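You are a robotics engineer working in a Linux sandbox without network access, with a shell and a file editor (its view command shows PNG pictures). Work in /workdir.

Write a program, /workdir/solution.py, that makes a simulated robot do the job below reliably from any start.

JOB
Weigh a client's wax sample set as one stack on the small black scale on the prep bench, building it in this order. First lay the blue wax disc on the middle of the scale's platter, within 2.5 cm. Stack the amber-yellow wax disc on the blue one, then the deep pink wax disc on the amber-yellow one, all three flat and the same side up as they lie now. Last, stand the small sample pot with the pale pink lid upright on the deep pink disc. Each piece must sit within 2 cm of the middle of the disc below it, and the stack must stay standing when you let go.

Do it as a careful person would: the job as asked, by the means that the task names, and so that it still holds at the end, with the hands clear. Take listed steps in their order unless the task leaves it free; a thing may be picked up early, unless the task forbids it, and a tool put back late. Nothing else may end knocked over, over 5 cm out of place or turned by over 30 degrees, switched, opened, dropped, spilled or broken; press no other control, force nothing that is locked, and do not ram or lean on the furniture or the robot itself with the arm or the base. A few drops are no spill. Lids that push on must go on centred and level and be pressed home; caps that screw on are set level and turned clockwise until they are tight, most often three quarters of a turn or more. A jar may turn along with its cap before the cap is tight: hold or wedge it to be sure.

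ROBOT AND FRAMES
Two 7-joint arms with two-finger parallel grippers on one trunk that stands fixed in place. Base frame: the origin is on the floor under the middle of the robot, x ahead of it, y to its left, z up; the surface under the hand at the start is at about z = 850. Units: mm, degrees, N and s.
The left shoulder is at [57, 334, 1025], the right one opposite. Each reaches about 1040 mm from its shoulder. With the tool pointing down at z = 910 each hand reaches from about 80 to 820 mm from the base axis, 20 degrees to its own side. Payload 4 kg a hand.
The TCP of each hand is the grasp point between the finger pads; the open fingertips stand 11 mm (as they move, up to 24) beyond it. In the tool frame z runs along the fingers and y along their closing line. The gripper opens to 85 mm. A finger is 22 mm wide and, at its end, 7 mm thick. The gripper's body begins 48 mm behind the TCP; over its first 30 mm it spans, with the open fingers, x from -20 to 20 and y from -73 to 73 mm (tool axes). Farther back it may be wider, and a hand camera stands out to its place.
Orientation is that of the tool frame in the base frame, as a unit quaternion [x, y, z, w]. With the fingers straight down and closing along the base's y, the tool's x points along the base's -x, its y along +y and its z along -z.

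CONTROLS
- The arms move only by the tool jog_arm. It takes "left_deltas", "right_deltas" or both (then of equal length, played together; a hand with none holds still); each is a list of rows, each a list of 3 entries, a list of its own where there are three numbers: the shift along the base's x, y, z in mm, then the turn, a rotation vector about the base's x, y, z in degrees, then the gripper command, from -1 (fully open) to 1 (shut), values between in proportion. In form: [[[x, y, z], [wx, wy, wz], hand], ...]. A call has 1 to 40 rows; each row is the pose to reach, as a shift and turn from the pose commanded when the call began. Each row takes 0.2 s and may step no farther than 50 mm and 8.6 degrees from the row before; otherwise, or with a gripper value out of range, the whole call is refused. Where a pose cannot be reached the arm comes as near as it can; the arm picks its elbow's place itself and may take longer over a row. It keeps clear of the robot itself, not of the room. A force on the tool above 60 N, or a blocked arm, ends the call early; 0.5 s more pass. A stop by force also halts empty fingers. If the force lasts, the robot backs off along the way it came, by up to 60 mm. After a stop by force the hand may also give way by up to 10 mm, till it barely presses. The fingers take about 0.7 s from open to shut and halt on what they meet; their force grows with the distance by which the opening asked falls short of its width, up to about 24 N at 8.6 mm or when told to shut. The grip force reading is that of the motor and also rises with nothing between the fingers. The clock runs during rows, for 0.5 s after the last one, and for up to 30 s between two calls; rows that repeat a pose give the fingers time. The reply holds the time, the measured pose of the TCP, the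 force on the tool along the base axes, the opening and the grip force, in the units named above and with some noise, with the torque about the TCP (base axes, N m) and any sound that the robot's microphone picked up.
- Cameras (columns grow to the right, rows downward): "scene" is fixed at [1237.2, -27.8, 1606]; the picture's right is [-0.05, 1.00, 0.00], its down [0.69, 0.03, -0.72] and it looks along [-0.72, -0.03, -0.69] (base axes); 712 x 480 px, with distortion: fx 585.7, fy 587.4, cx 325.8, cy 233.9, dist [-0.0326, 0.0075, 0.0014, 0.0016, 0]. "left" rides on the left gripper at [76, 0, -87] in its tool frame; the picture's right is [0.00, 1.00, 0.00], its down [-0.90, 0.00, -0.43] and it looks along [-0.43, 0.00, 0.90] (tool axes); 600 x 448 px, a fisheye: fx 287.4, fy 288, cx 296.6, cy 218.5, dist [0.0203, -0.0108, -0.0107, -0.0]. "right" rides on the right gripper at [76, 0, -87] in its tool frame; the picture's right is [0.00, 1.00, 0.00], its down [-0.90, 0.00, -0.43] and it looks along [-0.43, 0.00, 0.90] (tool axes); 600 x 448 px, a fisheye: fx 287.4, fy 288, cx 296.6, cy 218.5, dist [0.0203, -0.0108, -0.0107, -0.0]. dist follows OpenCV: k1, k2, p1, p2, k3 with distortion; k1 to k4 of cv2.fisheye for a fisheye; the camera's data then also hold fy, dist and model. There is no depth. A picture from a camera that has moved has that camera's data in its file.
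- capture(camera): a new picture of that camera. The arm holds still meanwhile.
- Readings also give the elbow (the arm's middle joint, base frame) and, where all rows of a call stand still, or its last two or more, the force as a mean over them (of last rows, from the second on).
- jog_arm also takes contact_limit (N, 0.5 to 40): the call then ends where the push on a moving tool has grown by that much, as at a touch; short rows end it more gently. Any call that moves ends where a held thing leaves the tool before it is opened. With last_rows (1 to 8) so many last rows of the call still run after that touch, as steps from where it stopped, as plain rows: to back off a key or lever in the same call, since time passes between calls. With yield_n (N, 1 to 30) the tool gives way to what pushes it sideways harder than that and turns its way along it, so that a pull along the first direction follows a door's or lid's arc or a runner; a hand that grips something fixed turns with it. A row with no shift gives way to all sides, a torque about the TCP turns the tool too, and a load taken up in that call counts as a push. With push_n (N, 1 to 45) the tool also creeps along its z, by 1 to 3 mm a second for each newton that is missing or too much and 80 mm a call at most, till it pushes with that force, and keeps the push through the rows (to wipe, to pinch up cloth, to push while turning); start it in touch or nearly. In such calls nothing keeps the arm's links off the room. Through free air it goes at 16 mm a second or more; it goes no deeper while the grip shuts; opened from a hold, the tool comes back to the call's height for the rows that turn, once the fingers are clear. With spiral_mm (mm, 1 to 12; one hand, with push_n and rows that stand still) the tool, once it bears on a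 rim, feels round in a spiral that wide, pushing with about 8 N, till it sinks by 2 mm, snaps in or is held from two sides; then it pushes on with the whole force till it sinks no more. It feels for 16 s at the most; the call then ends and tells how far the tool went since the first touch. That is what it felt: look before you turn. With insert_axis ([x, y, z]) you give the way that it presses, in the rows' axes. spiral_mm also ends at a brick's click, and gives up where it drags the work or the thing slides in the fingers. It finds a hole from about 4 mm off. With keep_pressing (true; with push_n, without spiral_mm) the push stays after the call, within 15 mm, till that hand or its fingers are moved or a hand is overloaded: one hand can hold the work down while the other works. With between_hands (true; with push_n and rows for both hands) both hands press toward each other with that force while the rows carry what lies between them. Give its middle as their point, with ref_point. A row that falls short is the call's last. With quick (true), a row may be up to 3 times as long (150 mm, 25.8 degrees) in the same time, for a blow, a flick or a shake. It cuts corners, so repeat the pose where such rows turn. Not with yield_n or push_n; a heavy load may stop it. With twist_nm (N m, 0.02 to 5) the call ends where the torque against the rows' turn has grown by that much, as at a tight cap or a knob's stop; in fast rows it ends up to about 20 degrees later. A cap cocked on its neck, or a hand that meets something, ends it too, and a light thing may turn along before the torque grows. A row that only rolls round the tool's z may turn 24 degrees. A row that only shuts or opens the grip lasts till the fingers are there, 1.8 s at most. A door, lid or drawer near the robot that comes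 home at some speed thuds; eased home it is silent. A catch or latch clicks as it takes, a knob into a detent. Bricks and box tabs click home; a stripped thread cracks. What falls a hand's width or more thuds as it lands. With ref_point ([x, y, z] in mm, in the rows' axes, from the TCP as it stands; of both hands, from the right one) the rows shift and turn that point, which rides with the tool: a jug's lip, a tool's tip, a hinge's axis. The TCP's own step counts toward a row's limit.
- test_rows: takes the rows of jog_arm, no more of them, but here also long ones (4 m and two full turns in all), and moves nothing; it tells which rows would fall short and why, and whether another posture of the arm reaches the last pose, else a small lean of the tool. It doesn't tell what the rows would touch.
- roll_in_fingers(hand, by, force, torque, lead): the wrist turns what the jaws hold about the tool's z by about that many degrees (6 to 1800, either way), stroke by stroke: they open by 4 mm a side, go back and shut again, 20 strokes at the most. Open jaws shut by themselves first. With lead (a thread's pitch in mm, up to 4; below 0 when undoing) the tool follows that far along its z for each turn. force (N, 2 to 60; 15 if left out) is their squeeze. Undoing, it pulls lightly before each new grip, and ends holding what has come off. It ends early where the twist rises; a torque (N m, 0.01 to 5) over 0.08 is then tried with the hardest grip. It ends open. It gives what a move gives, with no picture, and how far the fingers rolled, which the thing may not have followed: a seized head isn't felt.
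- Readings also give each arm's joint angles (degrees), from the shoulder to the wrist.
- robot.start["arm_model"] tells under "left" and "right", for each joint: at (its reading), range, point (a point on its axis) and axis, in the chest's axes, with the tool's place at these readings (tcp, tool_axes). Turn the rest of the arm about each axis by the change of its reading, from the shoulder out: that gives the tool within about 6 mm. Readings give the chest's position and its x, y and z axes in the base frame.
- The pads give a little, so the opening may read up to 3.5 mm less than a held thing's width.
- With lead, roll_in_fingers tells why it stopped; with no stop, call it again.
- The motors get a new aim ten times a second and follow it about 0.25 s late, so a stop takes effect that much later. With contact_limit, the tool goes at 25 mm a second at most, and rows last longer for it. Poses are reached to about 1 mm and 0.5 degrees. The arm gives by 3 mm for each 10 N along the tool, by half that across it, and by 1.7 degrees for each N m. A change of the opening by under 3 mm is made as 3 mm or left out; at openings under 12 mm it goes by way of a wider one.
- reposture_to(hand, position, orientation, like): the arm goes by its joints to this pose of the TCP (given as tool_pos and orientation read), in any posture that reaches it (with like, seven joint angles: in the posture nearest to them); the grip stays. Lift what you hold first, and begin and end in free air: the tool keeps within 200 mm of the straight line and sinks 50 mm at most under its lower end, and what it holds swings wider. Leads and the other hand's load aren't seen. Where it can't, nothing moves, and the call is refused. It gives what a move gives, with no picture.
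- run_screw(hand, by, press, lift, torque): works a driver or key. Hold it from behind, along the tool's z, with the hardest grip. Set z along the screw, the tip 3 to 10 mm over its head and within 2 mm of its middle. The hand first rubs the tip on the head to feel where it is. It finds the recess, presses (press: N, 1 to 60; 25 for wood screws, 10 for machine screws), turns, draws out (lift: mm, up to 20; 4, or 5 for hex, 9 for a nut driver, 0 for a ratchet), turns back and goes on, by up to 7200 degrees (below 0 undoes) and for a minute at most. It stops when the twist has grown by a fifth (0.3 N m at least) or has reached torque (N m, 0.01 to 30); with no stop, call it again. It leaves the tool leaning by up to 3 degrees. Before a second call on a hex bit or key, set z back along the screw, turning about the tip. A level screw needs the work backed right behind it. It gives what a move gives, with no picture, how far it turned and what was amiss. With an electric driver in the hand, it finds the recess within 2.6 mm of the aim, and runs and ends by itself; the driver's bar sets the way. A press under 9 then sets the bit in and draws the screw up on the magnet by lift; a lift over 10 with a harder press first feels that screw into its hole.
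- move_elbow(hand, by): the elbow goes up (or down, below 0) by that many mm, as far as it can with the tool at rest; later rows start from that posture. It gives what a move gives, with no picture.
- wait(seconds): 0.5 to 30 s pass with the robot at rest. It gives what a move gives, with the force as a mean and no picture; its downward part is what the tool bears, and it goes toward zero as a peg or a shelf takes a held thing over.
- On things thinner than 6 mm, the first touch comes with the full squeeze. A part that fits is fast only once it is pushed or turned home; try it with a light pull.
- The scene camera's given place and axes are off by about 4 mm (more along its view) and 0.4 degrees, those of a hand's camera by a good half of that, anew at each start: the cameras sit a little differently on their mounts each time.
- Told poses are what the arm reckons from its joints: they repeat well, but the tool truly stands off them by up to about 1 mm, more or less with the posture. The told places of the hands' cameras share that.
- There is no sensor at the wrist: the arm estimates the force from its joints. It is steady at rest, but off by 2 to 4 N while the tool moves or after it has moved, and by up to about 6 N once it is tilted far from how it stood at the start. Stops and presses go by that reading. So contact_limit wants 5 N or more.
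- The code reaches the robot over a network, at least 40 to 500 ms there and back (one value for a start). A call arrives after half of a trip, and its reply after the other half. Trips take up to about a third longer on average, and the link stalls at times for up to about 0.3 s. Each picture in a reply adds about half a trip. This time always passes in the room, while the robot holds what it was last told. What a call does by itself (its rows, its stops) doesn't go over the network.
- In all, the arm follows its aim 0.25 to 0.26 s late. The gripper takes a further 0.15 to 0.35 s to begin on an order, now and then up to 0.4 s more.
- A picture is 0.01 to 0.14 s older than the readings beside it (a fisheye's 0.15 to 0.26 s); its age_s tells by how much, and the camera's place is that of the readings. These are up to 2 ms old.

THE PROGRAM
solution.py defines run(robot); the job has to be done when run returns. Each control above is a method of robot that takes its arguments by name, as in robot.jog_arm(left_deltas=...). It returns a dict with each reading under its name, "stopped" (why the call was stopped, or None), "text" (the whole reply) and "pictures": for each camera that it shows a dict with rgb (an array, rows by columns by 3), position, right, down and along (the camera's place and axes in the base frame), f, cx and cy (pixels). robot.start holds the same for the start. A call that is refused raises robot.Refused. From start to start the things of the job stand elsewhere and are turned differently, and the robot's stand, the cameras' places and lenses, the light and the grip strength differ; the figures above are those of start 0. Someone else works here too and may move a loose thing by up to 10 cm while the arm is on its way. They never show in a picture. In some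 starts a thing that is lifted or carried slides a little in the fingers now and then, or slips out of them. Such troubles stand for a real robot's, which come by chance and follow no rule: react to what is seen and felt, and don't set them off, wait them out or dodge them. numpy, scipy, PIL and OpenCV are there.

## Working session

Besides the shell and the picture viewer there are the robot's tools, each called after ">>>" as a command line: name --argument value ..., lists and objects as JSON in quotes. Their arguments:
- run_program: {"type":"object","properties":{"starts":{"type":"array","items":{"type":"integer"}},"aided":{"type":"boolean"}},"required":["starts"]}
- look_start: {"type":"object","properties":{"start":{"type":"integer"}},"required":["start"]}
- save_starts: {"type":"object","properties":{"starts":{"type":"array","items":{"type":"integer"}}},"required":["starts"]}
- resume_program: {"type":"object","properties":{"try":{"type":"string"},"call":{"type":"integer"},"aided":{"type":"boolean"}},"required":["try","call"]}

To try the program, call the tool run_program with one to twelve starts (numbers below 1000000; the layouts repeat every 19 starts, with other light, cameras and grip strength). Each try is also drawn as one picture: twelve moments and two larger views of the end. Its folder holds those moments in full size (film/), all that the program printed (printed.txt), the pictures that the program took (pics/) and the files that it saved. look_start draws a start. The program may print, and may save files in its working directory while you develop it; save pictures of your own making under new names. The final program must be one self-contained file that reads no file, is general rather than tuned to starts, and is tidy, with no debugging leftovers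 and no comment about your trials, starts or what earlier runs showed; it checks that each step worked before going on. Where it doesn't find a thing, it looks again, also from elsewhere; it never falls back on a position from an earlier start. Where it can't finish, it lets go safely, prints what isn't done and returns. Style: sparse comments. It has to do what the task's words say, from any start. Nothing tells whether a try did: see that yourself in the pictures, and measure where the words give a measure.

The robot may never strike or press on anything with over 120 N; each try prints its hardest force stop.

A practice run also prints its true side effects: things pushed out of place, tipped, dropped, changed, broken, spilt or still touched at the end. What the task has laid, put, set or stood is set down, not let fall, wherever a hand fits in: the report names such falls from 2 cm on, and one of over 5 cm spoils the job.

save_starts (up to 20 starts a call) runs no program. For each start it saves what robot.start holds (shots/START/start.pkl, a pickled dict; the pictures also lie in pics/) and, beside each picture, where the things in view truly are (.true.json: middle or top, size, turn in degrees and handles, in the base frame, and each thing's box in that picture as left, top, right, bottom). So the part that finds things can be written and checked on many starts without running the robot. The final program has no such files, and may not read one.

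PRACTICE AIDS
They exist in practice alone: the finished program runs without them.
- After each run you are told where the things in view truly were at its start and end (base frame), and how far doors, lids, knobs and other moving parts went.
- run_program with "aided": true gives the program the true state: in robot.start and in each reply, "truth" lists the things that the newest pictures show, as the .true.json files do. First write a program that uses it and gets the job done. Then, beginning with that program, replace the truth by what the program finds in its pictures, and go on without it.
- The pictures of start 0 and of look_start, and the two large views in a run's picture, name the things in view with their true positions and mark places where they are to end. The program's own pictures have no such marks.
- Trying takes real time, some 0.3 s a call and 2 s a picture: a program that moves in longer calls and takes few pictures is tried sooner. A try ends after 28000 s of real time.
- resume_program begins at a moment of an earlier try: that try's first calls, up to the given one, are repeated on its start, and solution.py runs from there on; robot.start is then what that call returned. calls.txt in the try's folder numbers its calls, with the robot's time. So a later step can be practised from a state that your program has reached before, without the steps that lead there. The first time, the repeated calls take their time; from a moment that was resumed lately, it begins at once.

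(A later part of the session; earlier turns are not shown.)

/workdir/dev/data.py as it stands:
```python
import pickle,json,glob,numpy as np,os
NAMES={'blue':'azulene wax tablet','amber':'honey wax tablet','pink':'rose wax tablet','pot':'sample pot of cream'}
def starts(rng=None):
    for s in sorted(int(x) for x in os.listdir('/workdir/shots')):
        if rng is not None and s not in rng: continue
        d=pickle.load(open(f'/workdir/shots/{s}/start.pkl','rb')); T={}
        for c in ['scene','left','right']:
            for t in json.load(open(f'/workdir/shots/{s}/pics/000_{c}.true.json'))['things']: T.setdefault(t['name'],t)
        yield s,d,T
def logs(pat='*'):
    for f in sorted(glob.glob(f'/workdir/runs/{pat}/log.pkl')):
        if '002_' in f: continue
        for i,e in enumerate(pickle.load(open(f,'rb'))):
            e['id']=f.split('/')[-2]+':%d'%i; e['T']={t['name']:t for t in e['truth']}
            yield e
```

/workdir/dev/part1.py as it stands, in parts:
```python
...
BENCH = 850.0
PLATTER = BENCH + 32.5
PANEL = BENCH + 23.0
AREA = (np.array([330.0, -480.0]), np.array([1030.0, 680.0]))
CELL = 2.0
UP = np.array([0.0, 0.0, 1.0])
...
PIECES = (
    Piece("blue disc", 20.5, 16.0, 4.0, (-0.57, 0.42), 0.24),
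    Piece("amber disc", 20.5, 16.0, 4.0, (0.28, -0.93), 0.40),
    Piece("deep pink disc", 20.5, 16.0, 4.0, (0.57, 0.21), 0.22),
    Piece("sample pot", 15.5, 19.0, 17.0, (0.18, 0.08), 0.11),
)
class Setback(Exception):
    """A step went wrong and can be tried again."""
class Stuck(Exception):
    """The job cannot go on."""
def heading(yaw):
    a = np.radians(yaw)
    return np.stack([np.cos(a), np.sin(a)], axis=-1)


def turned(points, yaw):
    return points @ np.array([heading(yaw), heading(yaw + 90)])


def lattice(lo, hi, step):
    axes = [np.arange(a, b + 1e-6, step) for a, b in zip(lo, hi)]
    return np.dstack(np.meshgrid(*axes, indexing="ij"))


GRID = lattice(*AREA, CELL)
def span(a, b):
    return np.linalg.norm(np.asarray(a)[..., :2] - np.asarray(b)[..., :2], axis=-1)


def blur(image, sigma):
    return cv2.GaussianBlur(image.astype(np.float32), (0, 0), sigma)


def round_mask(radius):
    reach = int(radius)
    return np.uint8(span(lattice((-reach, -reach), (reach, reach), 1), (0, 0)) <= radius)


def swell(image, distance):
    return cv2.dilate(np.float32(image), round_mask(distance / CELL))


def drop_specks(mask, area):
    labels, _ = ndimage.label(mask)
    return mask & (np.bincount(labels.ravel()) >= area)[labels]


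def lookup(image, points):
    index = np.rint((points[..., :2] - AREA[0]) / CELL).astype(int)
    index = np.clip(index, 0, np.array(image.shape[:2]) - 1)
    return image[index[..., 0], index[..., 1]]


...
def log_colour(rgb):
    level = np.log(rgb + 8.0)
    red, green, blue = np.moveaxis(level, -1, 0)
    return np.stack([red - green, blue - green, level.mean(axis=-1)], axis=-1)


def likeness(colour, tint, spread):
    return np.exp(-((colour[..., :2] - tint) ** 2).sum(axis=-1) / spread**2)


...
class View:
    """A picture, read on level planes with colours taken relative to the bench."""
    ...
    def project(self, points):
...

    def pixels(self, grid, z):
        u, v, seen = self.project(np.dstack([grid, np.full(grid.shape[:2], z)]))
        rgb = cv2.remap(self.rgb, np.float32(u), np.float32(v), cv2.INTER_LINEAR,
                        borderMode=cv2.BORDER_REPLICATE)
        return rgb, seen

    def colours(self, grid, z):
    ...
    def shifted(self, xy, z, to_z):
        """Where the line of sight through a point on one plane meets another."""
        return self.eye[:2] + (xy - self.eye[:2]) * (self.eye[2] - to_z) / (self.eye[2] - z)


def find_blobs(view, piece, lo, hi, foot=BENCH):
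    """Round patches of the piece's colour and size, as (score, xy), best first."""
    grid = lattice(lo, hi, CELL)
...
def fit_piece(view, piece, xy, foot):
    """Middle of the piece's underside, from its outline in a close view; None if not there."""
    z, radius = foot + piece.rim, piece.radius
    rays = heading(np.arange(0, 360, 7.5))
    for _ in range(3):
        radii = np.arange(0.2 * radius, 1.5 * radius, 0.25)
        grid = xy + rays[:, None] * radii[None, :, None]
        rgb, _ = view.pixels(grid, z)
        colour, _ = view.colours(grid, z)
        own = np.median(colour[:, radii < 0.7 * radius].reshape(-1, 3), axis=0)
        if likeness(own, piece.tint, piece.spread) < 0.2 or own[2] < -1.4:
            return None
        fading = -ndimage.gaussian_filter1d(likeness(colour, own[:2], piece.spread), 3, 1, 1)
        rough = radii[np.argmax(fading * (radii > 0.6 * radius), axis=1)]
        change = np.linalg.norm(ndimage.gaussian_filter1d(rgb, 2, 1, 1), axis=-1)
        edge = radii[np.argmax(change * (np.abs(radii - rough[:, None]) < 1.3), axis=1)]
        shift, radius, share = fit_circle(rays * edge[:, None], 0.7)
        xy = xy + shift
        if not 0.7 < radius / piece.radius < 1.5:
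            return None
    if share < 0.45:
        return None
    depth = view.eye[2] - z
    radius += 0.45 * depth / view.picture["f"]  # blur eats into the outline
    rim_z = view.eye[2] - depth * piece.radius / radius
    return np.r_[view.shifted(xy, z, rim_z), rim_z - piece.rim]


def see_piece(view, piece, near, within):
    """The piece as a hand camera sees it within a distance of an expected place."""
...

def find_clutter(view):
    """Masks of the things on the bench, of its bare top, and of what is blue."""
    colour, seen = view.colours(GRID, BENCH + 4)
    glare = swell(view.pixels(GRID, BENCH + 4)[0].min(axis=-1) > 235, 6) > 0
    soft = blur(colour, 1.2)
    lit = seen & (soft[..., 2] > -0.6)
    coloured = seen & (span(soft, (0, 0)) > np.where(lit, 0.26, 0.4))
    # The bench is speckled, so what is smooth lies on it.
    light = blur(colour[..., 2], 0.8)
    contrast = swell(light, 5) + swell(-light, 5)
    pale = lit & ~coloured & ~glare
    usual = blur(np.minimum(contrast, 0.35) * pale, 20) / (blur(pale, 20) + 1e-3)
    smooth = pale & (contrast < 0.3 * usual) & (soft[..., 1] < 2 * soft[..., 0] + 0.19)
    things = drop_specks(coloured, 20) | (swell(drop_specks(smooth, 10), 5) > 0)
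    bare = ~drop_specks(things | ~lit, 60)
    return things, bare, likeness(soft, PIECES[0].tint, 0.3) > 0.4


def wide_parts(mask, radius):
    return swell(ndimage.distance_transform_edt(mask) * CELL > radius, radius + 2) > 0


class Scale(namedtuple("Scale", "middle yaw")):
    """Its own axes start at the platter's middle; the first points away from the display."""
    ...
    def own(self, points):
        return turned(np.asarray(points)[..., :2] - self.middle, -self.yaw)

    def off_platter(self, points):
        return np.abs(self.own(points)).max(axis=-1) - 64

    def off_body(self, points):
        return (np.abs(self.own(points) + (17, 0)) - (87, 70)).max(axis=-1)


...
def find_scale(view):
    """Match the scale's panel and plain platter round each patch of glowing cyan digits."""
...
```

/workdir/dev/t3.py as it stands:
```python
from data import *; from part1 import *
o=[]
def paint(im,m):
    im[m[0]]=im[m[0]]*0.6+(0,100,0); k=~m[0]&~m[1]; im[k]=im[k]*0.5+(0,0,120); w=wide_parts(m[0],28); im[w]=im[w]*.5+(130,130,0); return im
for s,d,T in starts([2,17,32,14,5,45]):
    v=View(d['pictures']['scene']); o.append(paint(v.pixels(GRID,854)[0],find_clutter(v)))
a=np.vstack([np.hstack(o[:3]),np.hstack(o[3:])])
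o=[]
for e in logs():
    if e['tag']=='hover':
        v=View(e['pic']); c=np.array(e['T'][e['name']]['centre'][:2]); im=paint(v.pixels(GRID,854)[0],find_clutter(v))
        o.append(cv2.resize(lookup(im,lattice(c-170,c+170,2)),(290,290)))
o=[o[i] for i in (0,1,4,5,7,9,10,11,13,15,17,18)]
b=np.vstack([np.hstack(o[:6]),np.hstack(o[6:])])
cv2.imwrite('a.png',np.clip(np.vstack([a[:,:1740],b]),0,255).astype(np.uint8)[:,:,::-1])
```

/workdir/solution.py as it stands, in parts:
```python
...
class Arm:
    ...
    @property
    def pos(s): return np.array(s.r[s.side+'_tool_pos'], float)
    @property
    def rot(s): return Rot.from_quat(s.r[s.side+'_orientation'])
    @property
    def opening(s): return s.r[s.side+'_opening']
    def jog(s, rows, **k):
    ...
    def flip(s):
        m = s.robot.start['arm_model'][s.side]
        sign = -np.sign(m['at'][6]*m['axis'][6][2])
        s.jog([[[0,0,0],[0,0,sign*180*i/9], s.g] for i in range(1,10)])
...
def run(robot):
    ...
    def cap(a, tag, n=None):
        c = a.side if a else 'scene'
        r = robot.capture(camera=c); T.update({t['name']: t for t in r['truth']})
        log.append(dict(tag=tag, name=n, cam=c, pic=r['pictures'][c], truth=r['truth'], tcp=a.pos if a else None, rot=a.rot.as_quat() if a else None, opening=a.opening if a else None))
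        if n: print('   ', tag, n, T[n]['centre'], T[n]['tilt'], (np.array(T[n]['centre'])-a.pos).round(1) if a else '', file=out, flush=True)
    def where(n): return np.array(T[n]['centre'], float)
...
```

View /workdir/dev/a.png

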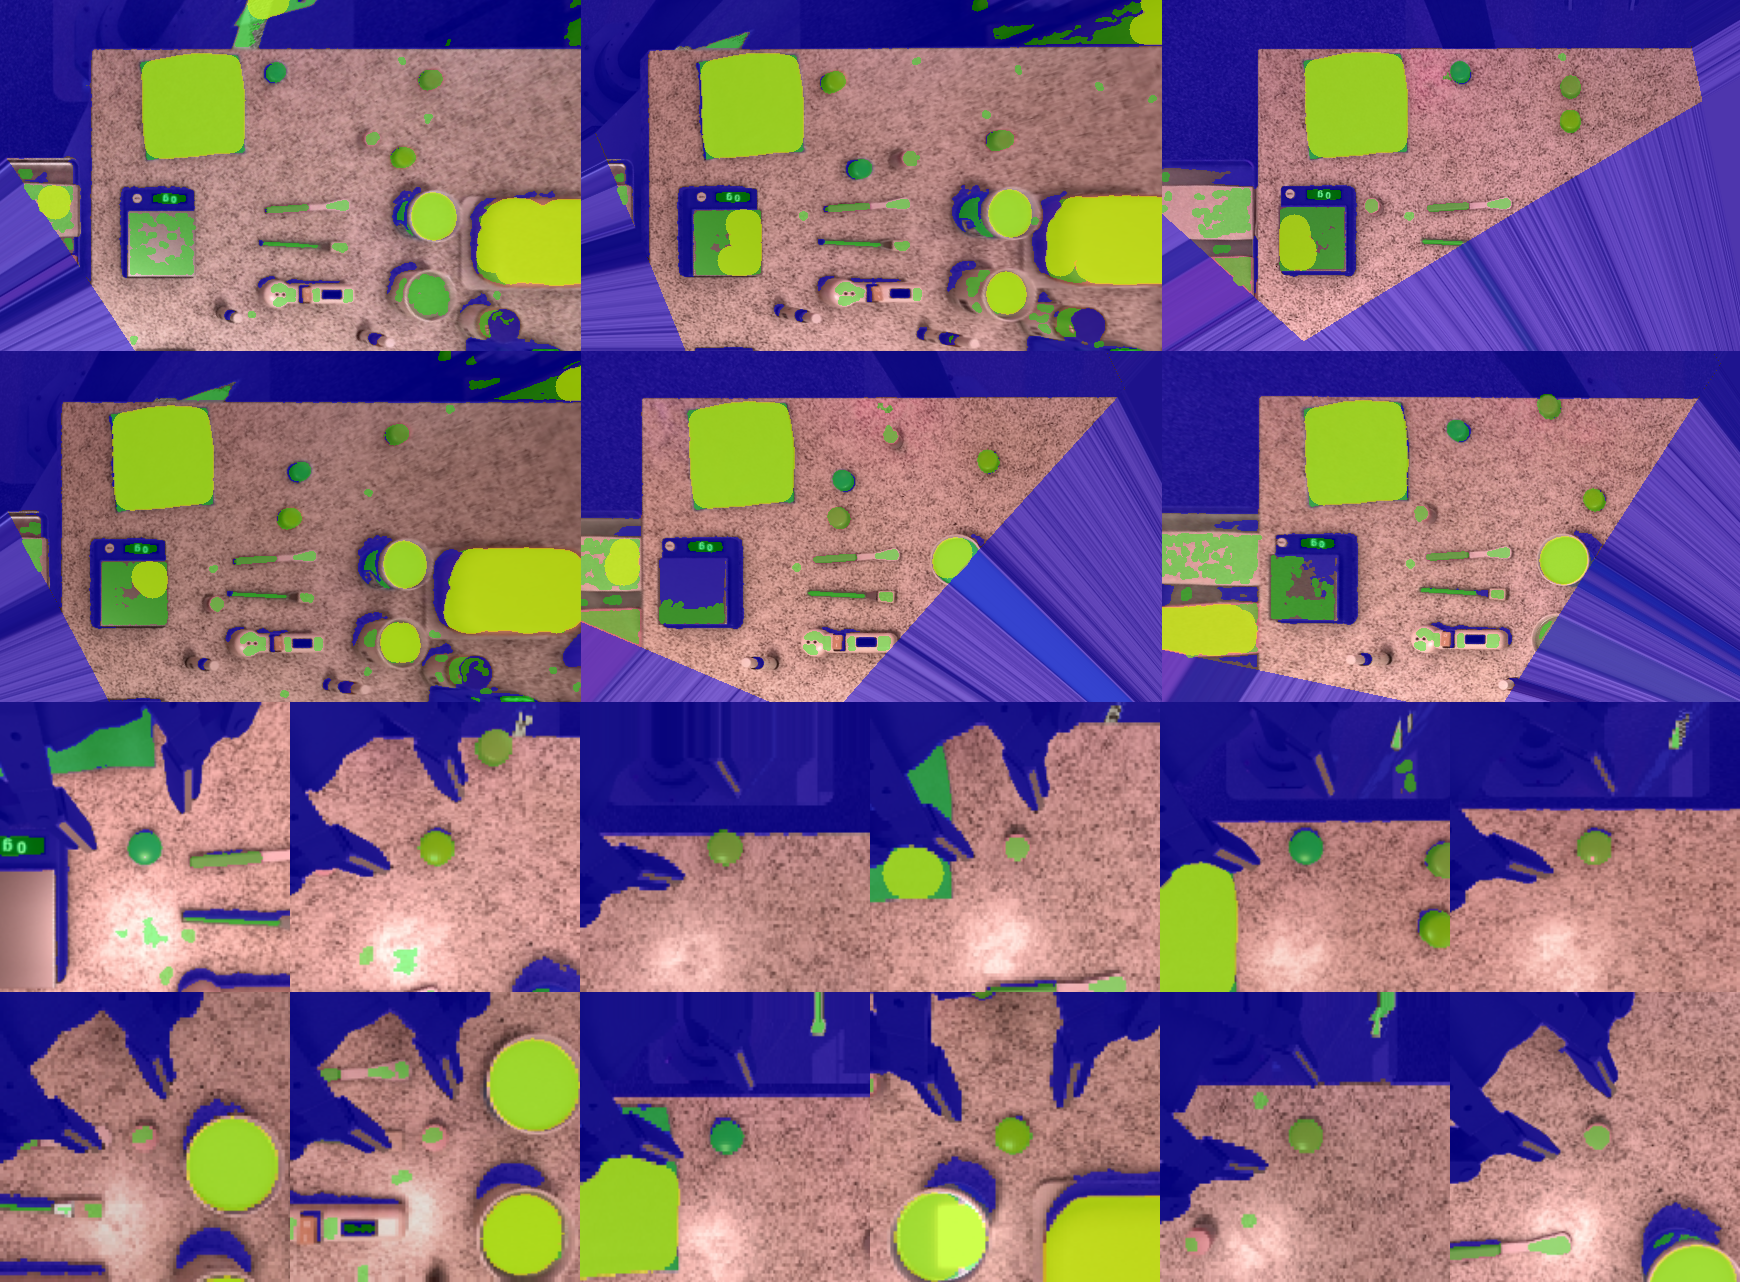

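```bash
cd /workdir/dev && python3 - <<'EOF'
s=open('part1.py').read()
a=s.index("def find_clutter"); b=s.index("def wide_parts")
s=s[:a]+'''def find_clutter(view):
    """Masks of the things on the bench, of its bare top, and of what is blue."""
    colour = log_colour(view.rgb) - view.bench
    soft = blur(colour, 1.8)
    lit, glare = soft[..., 2] > -0.6, blur(view.rgb.max(axis=-1) > 250, 2) > 0.2
    coloured = span(soft, (0, 0)) > np.where(lit & ~glare, 0.26, 0.42)
    # The bench is speckled, so what is smooth lies on it.
    contrast = cv2.morphologyEx(blur(colour[..., 2], 0.8), cv2.MORPH_GRADIENT, round_mask(2.5))
    pale = lit & ~coloured & ~glare
    usual = blur(np.minimum(contrast, 0.35) * pale, 25) / (blur(pale, 25) + 1e-3)
    smooth = pale & (contrast < 0.33 * usual) & (soft[..., 1] < 2 * soft[..., 0] + 0.19)
    blue = likeness(soft, PIECES[0].tint, 0.3) > 0.4
    masks, seen = view.pixels(GRID, BENCH + 4, np.float32(np.dstack([lit, coloured, smooth, blue])))
    lit, coloured, smooth, blue = np.moveaxis(masks > 0.5, -1, 0) & seen
    things = drop_specks(coloured, 20) | (swell(drop_specks(smooth, 10), 4) > 0)
    return things, ~drop_specks(things | ~lit, 60), blue


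'''+s[b:]
s=s.replace('''    def pixels(self, grid, z):
        u, v, seen = self.project(np.dstack([grid, np.full(grid.shape[:2], z)]))
        rgb = cv2.remap(self.rgb, np.float32(u), np.float32(v), cv2.INTER_LINEAR,
                        borderMode=cv2.BORDER_REPLICATE)
        return rgb, seen
''','''    def pixels(self, grid, z, image=None):
        u, v, seen = self.project(np.dstack([grid, np.full(grid.shape[:2], z)]))
        values = cv2.remap(self.rgb if image is None else image, np.float32(u), np.float32(v),
                           cv2.INTER_LINEAR, borderMode=cv2.BORDER_REPLICATE)
        return values, seen
''')
open('part1.py','w').write(s)
EOF
time python3 t3.py
```

```text
real	0m4.986s
user	0m4.711s
sys	0m0.522s
```

View /workdir/dev/a.png

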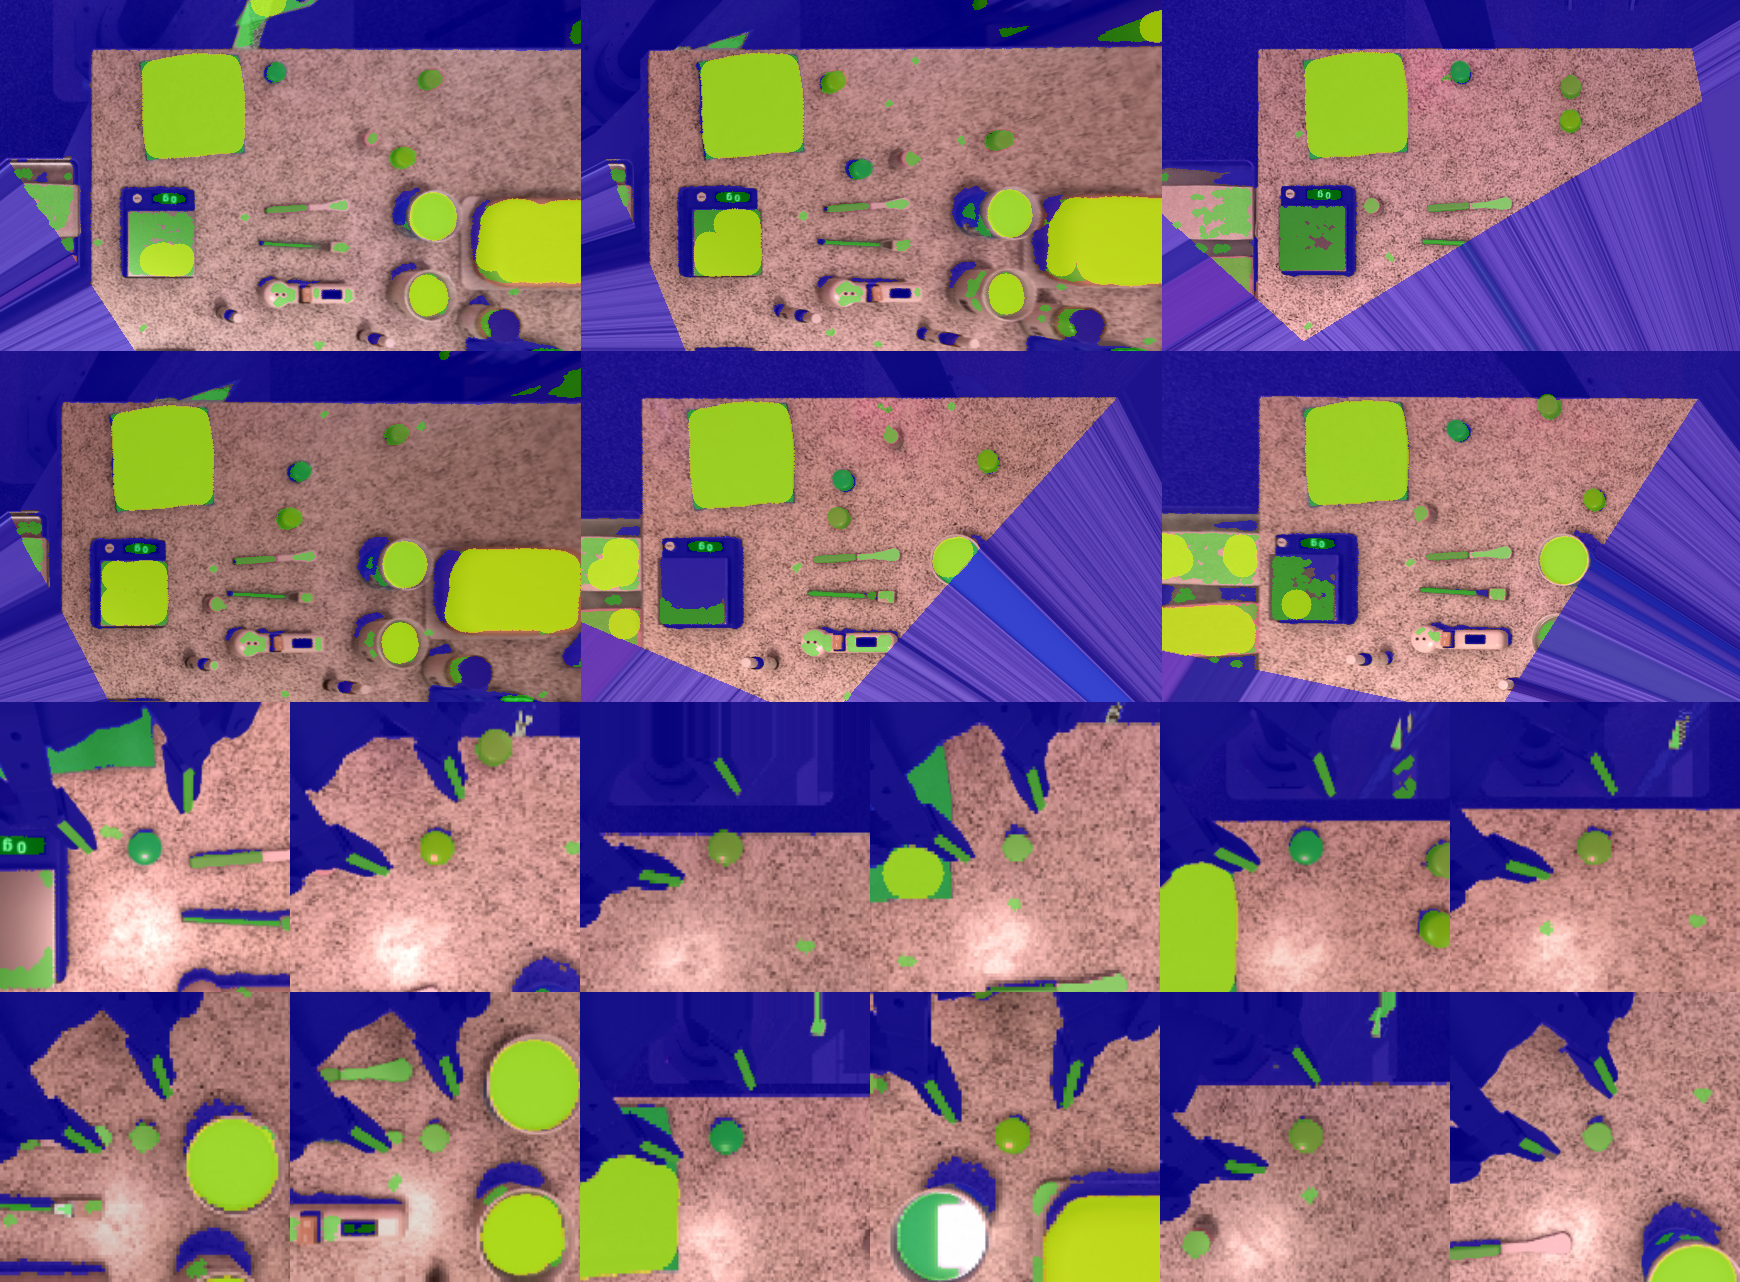

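```bash
cd /workdir/dev && python3 - <<'EOF'
s=open('part1.py').read()
s=s.replace('''    lit, glare = soft[..., 2] > -0.6, blur(view.rgb.max(axis=-1) > 250, 2) > 0.2
    coloured = span(soft, (0, 0)) > np.where(lit & ~glare, 0.26, 0.42)
''','''    lit = soft[..., 2] > -0.6
    coloured = span(soft, (0, 0)) > np.where(lit, 0.26, 0.42)
''').replace("pale = lit & ~coloured & ~glare","pale = lit & ~coloured")
open('part1.py','w').write(s)
EOF
cat > part2.py <<'EOF'


# ---------------------------------------------------------------- moving

REST = {"left": np.array([330.0, 560.0, 1150.0]), "right": np.array([330.0, -400.0, 1120.0])}
OPEN = 85.0
WRIST_TO_TCP = 309.5
LEANS = (30, 38, 46, 54)

Grip = namedtuple("Grip", "arm yaw lean cost")


def attitude(yaw, lean):
    """Fingers down and leaning toward the yaw, with the camera on their upper side."""
    return Rotation.from_euler("ZYZ", [yaw, 180 - lean, 180], degrees=True)


def fingertip(opening):
    return np.interp(opening, (0, 30, 40, 55, 85), (24, 23.3, 22.2, 20, 11))


def grip_offset(piece, yaw, lean):
    """From a piece's underside to the TCP. The discs taper upward, so the grip is at the foot."""
    lowest = attitude(yaw, lean).apply([-11, 0, fingertip(2 * piece.radius)])
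    return np.r_[0.15 * (lean - 45) * heading(yaw), 1.8] - lowest


def gripper_points(piece):
    """Points on the gripper, in tool axes, as it stands round a piece."""
    tip, inner = fingertip(2 * piece.radius), piece.radius + 7
    # Each slice: z, half thickness, and the y that it spans.
    slices = [(tip, 11, inner, inner + 7), (5, 11, inner, inner + 9), (-15, 11, inner, inner + 14),
              (-30, 14, inner, inner + 24), (-48, 20, 0, inner + 35), (-70, 20, 0, inner + 35),
              (-90, 38, 0, 40), (-140, 45, 0, 45)]
    return np.array([(x, side * y, z) for z, half, near, far in slices for side in (-1, 1)
                     for x in (-half, 0, half) for y in np.linspace(near, far, 4)])


class Arm:
    def __init__(self, robot, side):
        self.robot, self.side, self.reading = robot, side, robot.start
        self.model = robot.start["arm_model"][side]
        self.shoulder = np.add(robot.start["chest position"], self.model["point"][1])
        self.jaws = OPEN
        self.yaw, self.lean = 0.0, 0.0
        self.height_bias = 0.0

    @property
    def at(self):
        return np.array(self.reading[self.side + "_tool_pos"], float)

    @property
    def turn(self):
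        return Rotation.from_quat(self.reading[self.side + "_orientation"])

    @property
    def opening(self):
        return self.reading[self.side + "_opening"]

    @property
    def holding(self):
        return self.opening > self.jaws + 5

    def bearing(self, points):
        way = points[..., :2] - self.shoulder[:2]
        return np.degrees(np.arctan2(way[..., 1], way[..., 0]))

    def reaches(self, at, yaw, lean):
        back, up = WRIST_TO_TCP * heading(90 - lean)
        stretch = np.hypot(span(at[..., :2] - back * heading(yaw), self.shoulder),
                           at[..., 2] + up - self.shoulder[2])
        return (stretch > 300) & (stretch < 715)

    def view(self):
        return View(self.robot.capture(camera=self.side)["pictures"][self.side])

    def jog(self, shifts_and_turns, **options):
        rows = [[shift, turn, 1 - 2 * self.jaws / OPEN] for shift, turn in shifts_and_turns]
        self.reading = self.robot.jog_arm(**{self.side + "_deltas": rows}, **options)
        return not self.reading["stopped"]

    def set_jaws(self, opening):
        self.jaws = opening
        self.jog([([0, 0, 0], [0, 0, 0])] * 2)

    def follow(self, poses, step=38, **options):
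        """Go through (position, yaw, lean) poses; False if stopped or fallen short."""
        track = [(self.at, self.turn)]
        for goal, self.yaw, self.lean in poses:
            at, turn = track[-1]
            swing = (attitude(self.yaw, self.lean) * turn.inv()).as_rotvec()
            count = int(max(np.linalg.norm(goal - at) / step, np.linalg.norm(swing) / 0.12)) + 1
            for share in np.arange(1, count + 1) / count:
                track.append((at + share * (goal - at), Rotation.from_rotvec(share * swing) * turn))
        for first in range(1, len(track), 40):
            part, undo = track[first:first + 40], self.turn.inv()
            rows = [((at - self.at).tolist(), (turn * undo).as_rotvec(degrees=True).tolist())
                    for at, turn in part]
            if not self.jog(rows, **options) or not self.is_at(*part[-1]):
                return False
        return True

    def is_at(self, at, turn):
        return np.linalg.norm(self.at - at) < 6 and (turn * self.turn.inv()).magnitude() < 0.06

    def move(self, at, **options):
        return self.follow([(at, self.yaw, self.lean)], **options)

    def travel(self, at, yaw, lean):
        """Go through free air, changing the arm's posture if the one it has falls short."""
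        turn = attitude(yaw, lean)
        if self.is_at(at, turn) and abs(self.opening - self.jaws) < 5:
            return
        if self.follow([(at, yaw, lean)]):
            return
        if self.reading["stopped"]:
            raise Setback(f"the {self.side} hand was stopped on its way")
        self.reading = self.robot.reposture_to(
            hand=self.side, position=at.tolist(), orientation=turn.as_quat().tolist())

    def unfold(self):
        """Bring the camera to the far side of the hand, turning the way the wrist allows."""
        way = np.sign(self.model["at"][6] * self.model["axis"][6][2])
        rest = REST[self.side]
        self.follow([((self.at + rest) / 2, 90 * way, 0), (rest, 0, 0)])

    def rest(self):
        self.travel(REST[self.side], 0, 0)

    def withdraw(self):
        """Straight up out of whatever is round the fingers, then up and back."""
        clear = self.at + 40 * UP
        above = clear + np.r_[-60 * heading(self.yaw), 65]
        self.follow([(clear, self.yaw, self.lean), (above, self.yaw, self.lean)], step=22)


# ---------------------------------------------------------------- planning

CARRY_HEIGHT = 28.0
CARRY_MARGIN = 16.0
HAND_RADIUS = 38.0


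def clutter_heights(things):
    tall = swell(wide_parts(things, 28), 12) > 0
    return BENCH + np.where(tall, 55.0, 20.0 * things)


def find_detour(start, goal, price, allowed):
    """The corner that makes the cheapest way of two straight legs."""
    corners = GRID[::10, ::10][allowed[::10, ::10]]
    corners = np.vstack([(start + goal) / 2, corners])
    shares = np.linspace(0, 1, 40)[:, None, None]
    cost = sum(span(corners, end) * lookup(price, end + shares * (corners - end)).mean(axis=0)
               for end in (start, goal))
    return corners[cost.argmin()]


def low_track(corners, heights):
    """Places for a piece's underside along the corners, just high enough to clear all."""
    marks = np.r_[0, np.cumsum(span(corners[1:], corners[:-1]))]
    along = np.linspace(0, marks[-1], int(marks[-1] / 20) + 2)
    xy = np.stack([np.interp(along, marks, column) for column in corners.T], axis=1)
    needed = np.maximum(lookup(swell(heights, HAND_RADIUS), xy) + CARRY_MARGIN, BENCH + CARRY_HEIGHT)
    return np.c_[xy, (needed - np.abs(along[:, None] - along)).max(axis=1)]


# ---------------------------------------------------------------- the job

SEATED_WITHIN = 9.0
MAX_STEPS = 36


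class Job:
    def __init__(self, robot):
        self.robot = robot
        self.left, self.right = self.arms = Arm(robot, "left"), Arm(robot, "right")
        self.scale = None
        self.stack = []
        self.lead = None
        self.failed_grips = []
        # The arm that is down at the bench, and its piece's underside from the TCP, by its yaw.
        self.arm = self.held = None

    def build(self):
        for arm in self.arms:
            arm.unfold()
        self.locate_scale()
        for _ in range(MAX_STEPS):
            piece = PIECES[len(self.stack)]
            try:
                self.step(piece)
            except (Setback, self.robot.Refused) as trouble:
                print(f"Trying the {piece.name} again: {trouble}.")
                self.let_go()
            if len(self.stack) == len(PIECES):
                return
        raise Stuck("too many attempts failed")

    def step(self, piece):
        """Look at the piece; count it if it sits on the stack, else bring it on its way."""
        place, view = self.locate(piece)
        off = span(place, self.goal())
        if off < SEATED_WITHIN:
            print(f"The {piece.name} is in place, {off:.0f} mm off the middle.")
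            self.stack.append(place)
            self.lead, self.failed_grips = None, []
            return
        self.chart(view, piece, place)
        self.pick(piece, place, self.choose_grip(piece, place))
        if self.arm is self.left:
            self.put_aside(piece)
        else:
            self.put_on_stack(piece)

    def goal(self):
        if not self.stack:
            return np.r_[self.scale.middle, PLATTER]
        return self.stack[-1] + PIECES[len(self.stack) - 1].height * UP

    # ---- what is where

    def survey(self):
        for arm in self.arms:
            arm.rest()
        self.scene = View(self.robot.capture(camera="scene")["pictures"]["scene"])
        self.things, self.bare, blue = find_clutter(self.scene)
        self.cloth = blue & (swell(wide_parts(blue, 60), 26) > 0)

    def overviews(self):
        """The scene camera's view, then views from the hands over each part of the bench."""
        self.survey()
        yield self.scene
        for spot in lattice((560, -260), (780, 460), (220, 240)).reshape(-1, 2):
            view = self.look(PIECES[0], np.r_[spot, BENCH + 110])
            if view is not None:
                yield view

    def look(self, piece, place):
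        grips = list(self.grips(piece, place))
        if not grips:
            return None
        grip = min(grips, key=lambda grip: grip.cost)
        self.hover(piece, place, grip)
        return grip.arm.view()

    def locate_scale(self):
        for overview in self.overviews():
            lead = find_scale(overview)
            view = lead and self.look(PIECES[0], np.r_[lead.middle, PLATTER])
            self.scale = view and find_scale(view)
            if self.scale:
                return
        raise Stuck("the scale is not to be seen")

    def follow_scale(self, view):
        scale = find_scale(view)
        if scale and span(scale.middle, self.scale.middle) > 8:
            self.stack = [np.r_[scale.middle + turned(self.scale.own(place), scale.yaw), place[2]]
                          for place in self.stack]
            self.scale = scale

    def leads(self, piece):
        if self.lead is not None:
            yield self.lead
        for overview in self.overviews():
            blobs = [xy for _, xy in find_blobs(overview, piece, *AREA) if xy[0] < 970]
            yield from blobs[:3]

    def locate(self, piece):
        """The piece's underside, and the view from right above it that shows it."""
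        for lead in self.leads(piece):
            for _ in range(4):
                near = np.r_[lead[:2], lookup(self.supports(), lead)]
                view = self.look(piece, near)
                if view and self.scale.off_platter(near) < 0:
                    self.follow_scale(view)
                lead = view and see_piece(view, piece, near, 140)
                if lead is None:
                    break
                if span(lead, near) < 25:
                    self.lead = view.dropped(lead, lookup(self.supports(), lead))
                    return self.lead, view
        raise Stuck(f"the {piece.name} is not to be seen")

    def supports(self):
        """Height of what a piece would rest on, over the whole bench."""
        level = BENCH + 4.0 * self.cloth
        level[self.scale.off_body(GRID) < 0] = PANEL
        level[self.scale.off_platter(GRID) < 0] = PLATTER
        for piece, place in zip(PIECES, self.stack):
            level[span(GRID, place) < piece.radius + 1] = place[2] + piece.height
        return level

    def chart(self, view, piece, place):
        """Heights of all but the piece: near it from the hand's view, else from the scene's."""

        def off_scale(seen_by, margin):
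            raised = seen_by.shifted(GRID, BENCH, PLATTER)
            return np.minimum(self.scale.off_body(GRID), self.scale.off_body(raised)) > margin

        things, _, blue = find_clutter(view)
        away = span(GRID, place)
        others = span(view.shifted(GRID, BENCH, place[2] + piece.rim), place) > piece.radius + 5
        cloth = blue & others & (swell(self.cloth, 30) > 0)
        near = clutter_heights(things & others & ~cloth & off_scale(view, 6) & (away < 200))
        far = clutter_heights(self.things & ~self.cloth & off_scale(self.scene, 25))
        self.heights = np.maximum.reduce(
            [near, np.where(away > 70, far, BENCH), BENCH + 4.0 * cloth,
             np.where((away > 70) | ~self.cloth, self.supports(), BENCH)])
        self.heights[span(self.scale.own(GRID), Scale.BUTTON) < 14] = PLATTER

    # ---- taking a piece

    def grips(self, piece, place):
        for arm in self.arms:
            for lean in LEANS:
                for swing in range(-75, 76, 15):
                    yaw = arm.bearing(place) + swing
                    if arm.reaches(place + grip_offset(piece, yaw, lean), yaw, lean):
                        cost = 0.02 * abs(swing) + 0.12 * (lean - 30) + 2.5 * (arm is self.left)
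                        yield Grip(arm, yaw, lean, cost)

    def choose_grip(self, piece, place):
        margins = [swell(self.heights, margin) for margin in (0, 2, 4, 6, 8)]
        points = gripper_points(piece)

        def cost(grip):
            at = place + grip_offset(piece, grip.yaw, grip.lean)
            hand = at + attitude(grip.yaw, grip.lean).apply(points)
            hits = np.array([hand[:, 2] < lookup(heights, hand) for heights in margins])
            failures = sum(span(where, place) < 15 and abs(yaw - grip.yaw) < 20
                           for where, yaw in self.failed_grips)
            return grip.cost + 2 * hits.any(axis=1).sum() + 40 * hits.mean() + 6 * failures

        grips = list(self.grips(piece, place))
        if not grips:
            raise Stuck(f"the {piece.name} is out of reach")
        return min(grips, key=cost)

    def hover(self, piece, place, grip):
        for arm in self.arms:
            arm.jaws = OPEN
            if arm is not grip.arm:
                arm.rest()
        above = grip_offset(piece, grip.yaw, grip.lean) + np.r_[-60 * heading(grip.yaw), 105]
        grip.arm.travel(place + above, grip.yaw, grip.lean)

    def pick(self, piece, place, grip):
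        self.hover(piece, place, grip)
        arm = self.arm = grip.arm
        offset = grip_offset(piece, grip.yaw, grip.lean)
        self.failed_grips.append((place, grip.yaw))
        arm.jaws = 2 * piece.radius + 14
        if not arm.move(place + offset + 32 * UP, step=25):
            raise Setback("the hand could not get over it")
        view = arm.view()
        seen = see_piece(view, piece, place, 9)
        if seen is None:
            raise Setback("it has moved")
        place = view.dropped(seen, place[2])
        if not arm.move(place + offset, step=5, contact_limit=8):
            if arm.at[2] > (place + offset)[2] + 4:
                raise Setback("something is under the fingers")
            arm.move(arm.at + 3 * UP)
        seen = see_piece(arm.view(), piece, place, 7)
        if seen is None:
            raise Setback("it is not between the fingers")
        arm.height_bias = seen[2] - place[2]
        arm.set_jaws(2 * piece.radius - 15)
        if abs(arm.opening - 2 * piece.radius + 1) > 5:
            raise Setback("the fingers did not close on it")
        self.held = np.r_[turned((place - arm.at)[:2], -arm.yaw), place[2] - arm.at[2]]
        self.failed_grips.pop()

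    # ---- carrying it

    def tcp_for(self, place, yaw):
        return place - np.r_[turned(self.held[:2], yaw), self.held[2]]

    def held_place(self):
        return self.arm.at + np.r_[turned(self.held[:2], self.arm.yaw), self.held[2]]

    def confirm(self, arrived=True):
        self.lead = self.held_place()
        if not self.arm.holding:
            raise Setback("it slipped out of the fingers")
        if not arrived:
            raise Setback("the hand could not go on with it")

    def carry(self, goal, direct=False):
        """Take the piece over a goal, low and round other things in case it slips."""
        arm, start = self.arm, self.held_place()[:2]
        corners = [start, goal[:2]]
        if not direct:
            price = 1 + 3 * swell(~self.bare | (self.heights > BENCH), 22)
            price += 30 * swell(self.heights > BENCH + 40, HAND_RADIUS + 10)
            reach = max(span(np.array(corners), arm.shoulder))
            allowed = (price == 1) & (span(GRID, arm.shoulder) < reach)
            corners.insert(1, find_detour(*corners, price, allowed))
        track = low_track(np.array(corners), self.heights)
        swing = (arm.yaw - arm.bearing(start)) * np.linspace(1, 0, len(track))
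        poses = [(self.tcp_for(place, yaw), yaw, arm.lean)
                 for place, yaw in zip(track, arm.bearing(track) + swing)]
        self.confirm(arm.follow(poses, step=30))

    def check_hold(self, piece):
        """Measure how the piece sits in the fingers; returns the view and how far it has slid."""
        arm, view = self.arm, self.arm.view()
        seen, before = see_piece(view, piece, self.held_place(), 12), self.held[2]
        if seen is not None:
            place = view.dropped(seen, seen[2] - arm.height_bias) - arm.at
            self.held = np.r_[turned(place[:2], -arm.yaw), np.clip(place[2], before - 14, before + 2)]
        return view, before - self.held[2]

    def put_on_stack(self, piece):
        """Come in over the platter's side, and climb only once the platter is underneath."""
        arm, goal = self.arm, self.goal()
        side = np.sign(self.scale.own(GRID[self.bare].mean(axis=0))[1])
        entry, outside = goal[:2] + turned(np.array([[-44, 50], [-44, 130]]) * (1, side), self.scale.yaw)
        if self.scale.off_platter(self.held_place()) > 0:
            self.carry(outside)
            _, slid = self.check_hold(piece)
            if slid > 5:
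                print(f"The {piece.name} has slid in the fingers; taking a new grip.")
                return self.put_aside(piece)
        self.carry(entry, direct=True)
        view, _ = self.check_hold(piece)
        if self.stack and not self.stack_is_seen(view):
            print("The stack is not as it was left.")
            self.carry(outside, direct=True)
            self.put_aside(piece)
            self.lead = self.stack.pop()
            return
        over = self.tcp_for(goal + 12 * UP, arm.yaw)
        climb = np.r_[arm.at[:2], max(arm.at[2], over[2])]
        self.confirm(arm.follow([(at, arm.yaw, arm.lean) for at in (climb, over)], step=16))
        self.set_down(goal[2])

    def stack_is_seen(self, view):
        top, place = PIECES[len(self.stack) - 1], self.stack[-1]
        blobs = find_blobs(view, top, place[:2] - 50, place[:2] + 50, place[2])
        return any(span(xy, place) < 10 for _, xy in blobs)

    def put_aside(self, piece):
        """Set the piece on a free part of the bench where the right hand takes it easily."""
        room = ndimage.distance_transform_edt(self.bare & (self.heights <= BENCH)) * CELL
        holds = np.dstack([GRID, np.full(room.shape, BENCH + 60)])
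        handy = self.arm.reaches(holds, self.arm.bearing(GRID), self.arm.lean)
        handy &= span(GRID, self.right.shoulder) < 790
        score = np.minimum(room, 60) - 0.1 * span(GRID, self.held_place())
        self.carry(GRID[handy][score[handy].argmax()])
        self.set_down(BENCH)

    def set_down(self, level):
        """Feel down until the piece rests, let go and draw the hand away."""
        arm = self.arm
        floor = self.tcp_for(np.r_[self.held_place()[:2], BENCH - 8], arm.yaw)
        for _ in range(2):
            arm.move(floor, step=1, contact_limit=5)
            self.confirm()
            # The force reading is rough, so a touch that comes early is tried once more.
            if self.held_place()[2] < level + 2.5:
                break
        arm.move(arm.at + 1.5 * UP)
        self.release()

    def release(self):
        arm, self.arm, self.held = self.arm, None, None
        if arm.jaws < arm.opening + 5:
            arm.set_jaws(max(arm.jaws, min(arm.jaws + 29, 55)))
        arm.withdraw()

    def let_go(self):
        if self.arm and self.held is not None and self.arm.holding:
            try:
                return self.set_down(lookup(self.supports(), self.held_place()))
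            except Setback:
                pass
        if self.arm:
            self.release()


def run(robot):
    job = Job(robot)
    try:
        job.build()
    except (Stuck, Setback, robot.Refused) as trouble:
        print(f"Stopping: {trouble}.")
    try:
        job.let_go()
        for arm in job.arms:
            arm.rest()
    except (Setback, robot.Refused) as trouble:
        print(f"The hands are not back at rest: {trouble}.")
    missing = [piece.name for piece in PIECES[len(job.stack):]]
    print("Not stacked: " + ", ".join(missing) + "." if missing else "The stack is complete.")
EOF
python3 - <<'EOF'
s=open('/workdir/dev/part1.py').read()
s=s.replace('''(self.eye[2] - to_z) / (self.eye[2] - z)
''','''(self.eye[2] - to_z) / (self.eye[2] - z)

    def dropped(self, point, to_z):
        return np.r_[self.shifted(point[:2], point[2], to_z), to_z]
''')
s=s.replace("return np.r_[view.shifted(xy, z, rim_z), rim_z - piece.rim]","return view.dropped(np.r_[xy, z], rim_z) - piece.rim * UP")
s=s.replace('''    axes = [np.arange(a, b + 1e-6, step) for a, b in zip(lo, hi)]''','''    axes = [np.arange(a, b + 1e-6, d) for a, b, d in zip(lo, hi, np.broadcast_to(step, 2))]''')
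open('/workdir/dev/part1.py','w').write(s)
EOF
cat > wrap.py <<'EOF'


import pickle as _pickle
_run = run
class _Tap:
    def __init__(s, robot):
        s.r, s.start, s.Refused, s.log = robot, robot.start, robot.Refused, []
        s.out = open('trace.txt', 'w')
    def __getattr__(s, name):
        def call(**k):
            import traceback
            where = '>'.join(f.name for f in traceback.extract_stack()[:-1] if f.name not in ('run', 'build', 'step', 'jog', 'follow', 'move', '<module>', 'view'))[-60:]
            try:
                r = getattr(s.r, name)(**k)
            except s.Refused as e:
                print('REFUSED', where, name, e, file=s.out, flush=True); raise
            side = k.get('hand') or k.get('camera') or ('left' if 'left_deltas' in k else 'right')
            if name == 'capture':
                s.log.append(dict(tag=where, cam=side, pic=r['pictures'][side], truth=r.get('truth', []), time=r.get('time_s'), tcp=np.array(r.get(side+'_tool_pos', (0, 0, 0))), rot=r.get(side+'_orientation'), opening=r.get(side+'_opening')))
                print('   PIC', len(s.log)-1, side, where, *[f"{t['name'][:4]}{t['centre']}t{t['tilt']}" for t in r.get('truth', []) if 'tablet' in t['name'] or 'sample pot' in t['name']], file=s.out, flush=True)
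            else:
                print(r['time_s'], side[0], where, name if name != 'jog_arm' else len(k[side+'_deltas']), r[side+'_tool_pos'], r[side+'_opening'], r[side+'_ft_force'], [round(a) for a in r[side+'_joint angles']], (r['stopped'] or '')[:90], [l[:150] for l in r['text'].split('\n') if 'sound' in l or 'short' in l] or '', file=s.out, flush=True)
            return r
        return call
def run(robot):
    tap = _Tap(robot)
    try: _run(tap)
    finally: _pickle.dump(tap.log, open('log.pkl', 'wb'))
EOF
cat > mk.sh <<'EOF'
#!/bin/bash
cd /workdir/dev
cat part1.py part2.py > sol.py
if [ "$1" = final ]; then cp sol.py ../solution.py; else cat sol.py wrap.py $2 > ../solution.py; fi
python3 -m py_compile ../solution.py && rm -rf ../__pycache__
EOF
chmod +x mk.sh; cp ../solution.py aided0.py; ./mk.sh dev; wc -l ../solution.py
```

```text
840 ../solution.py
```

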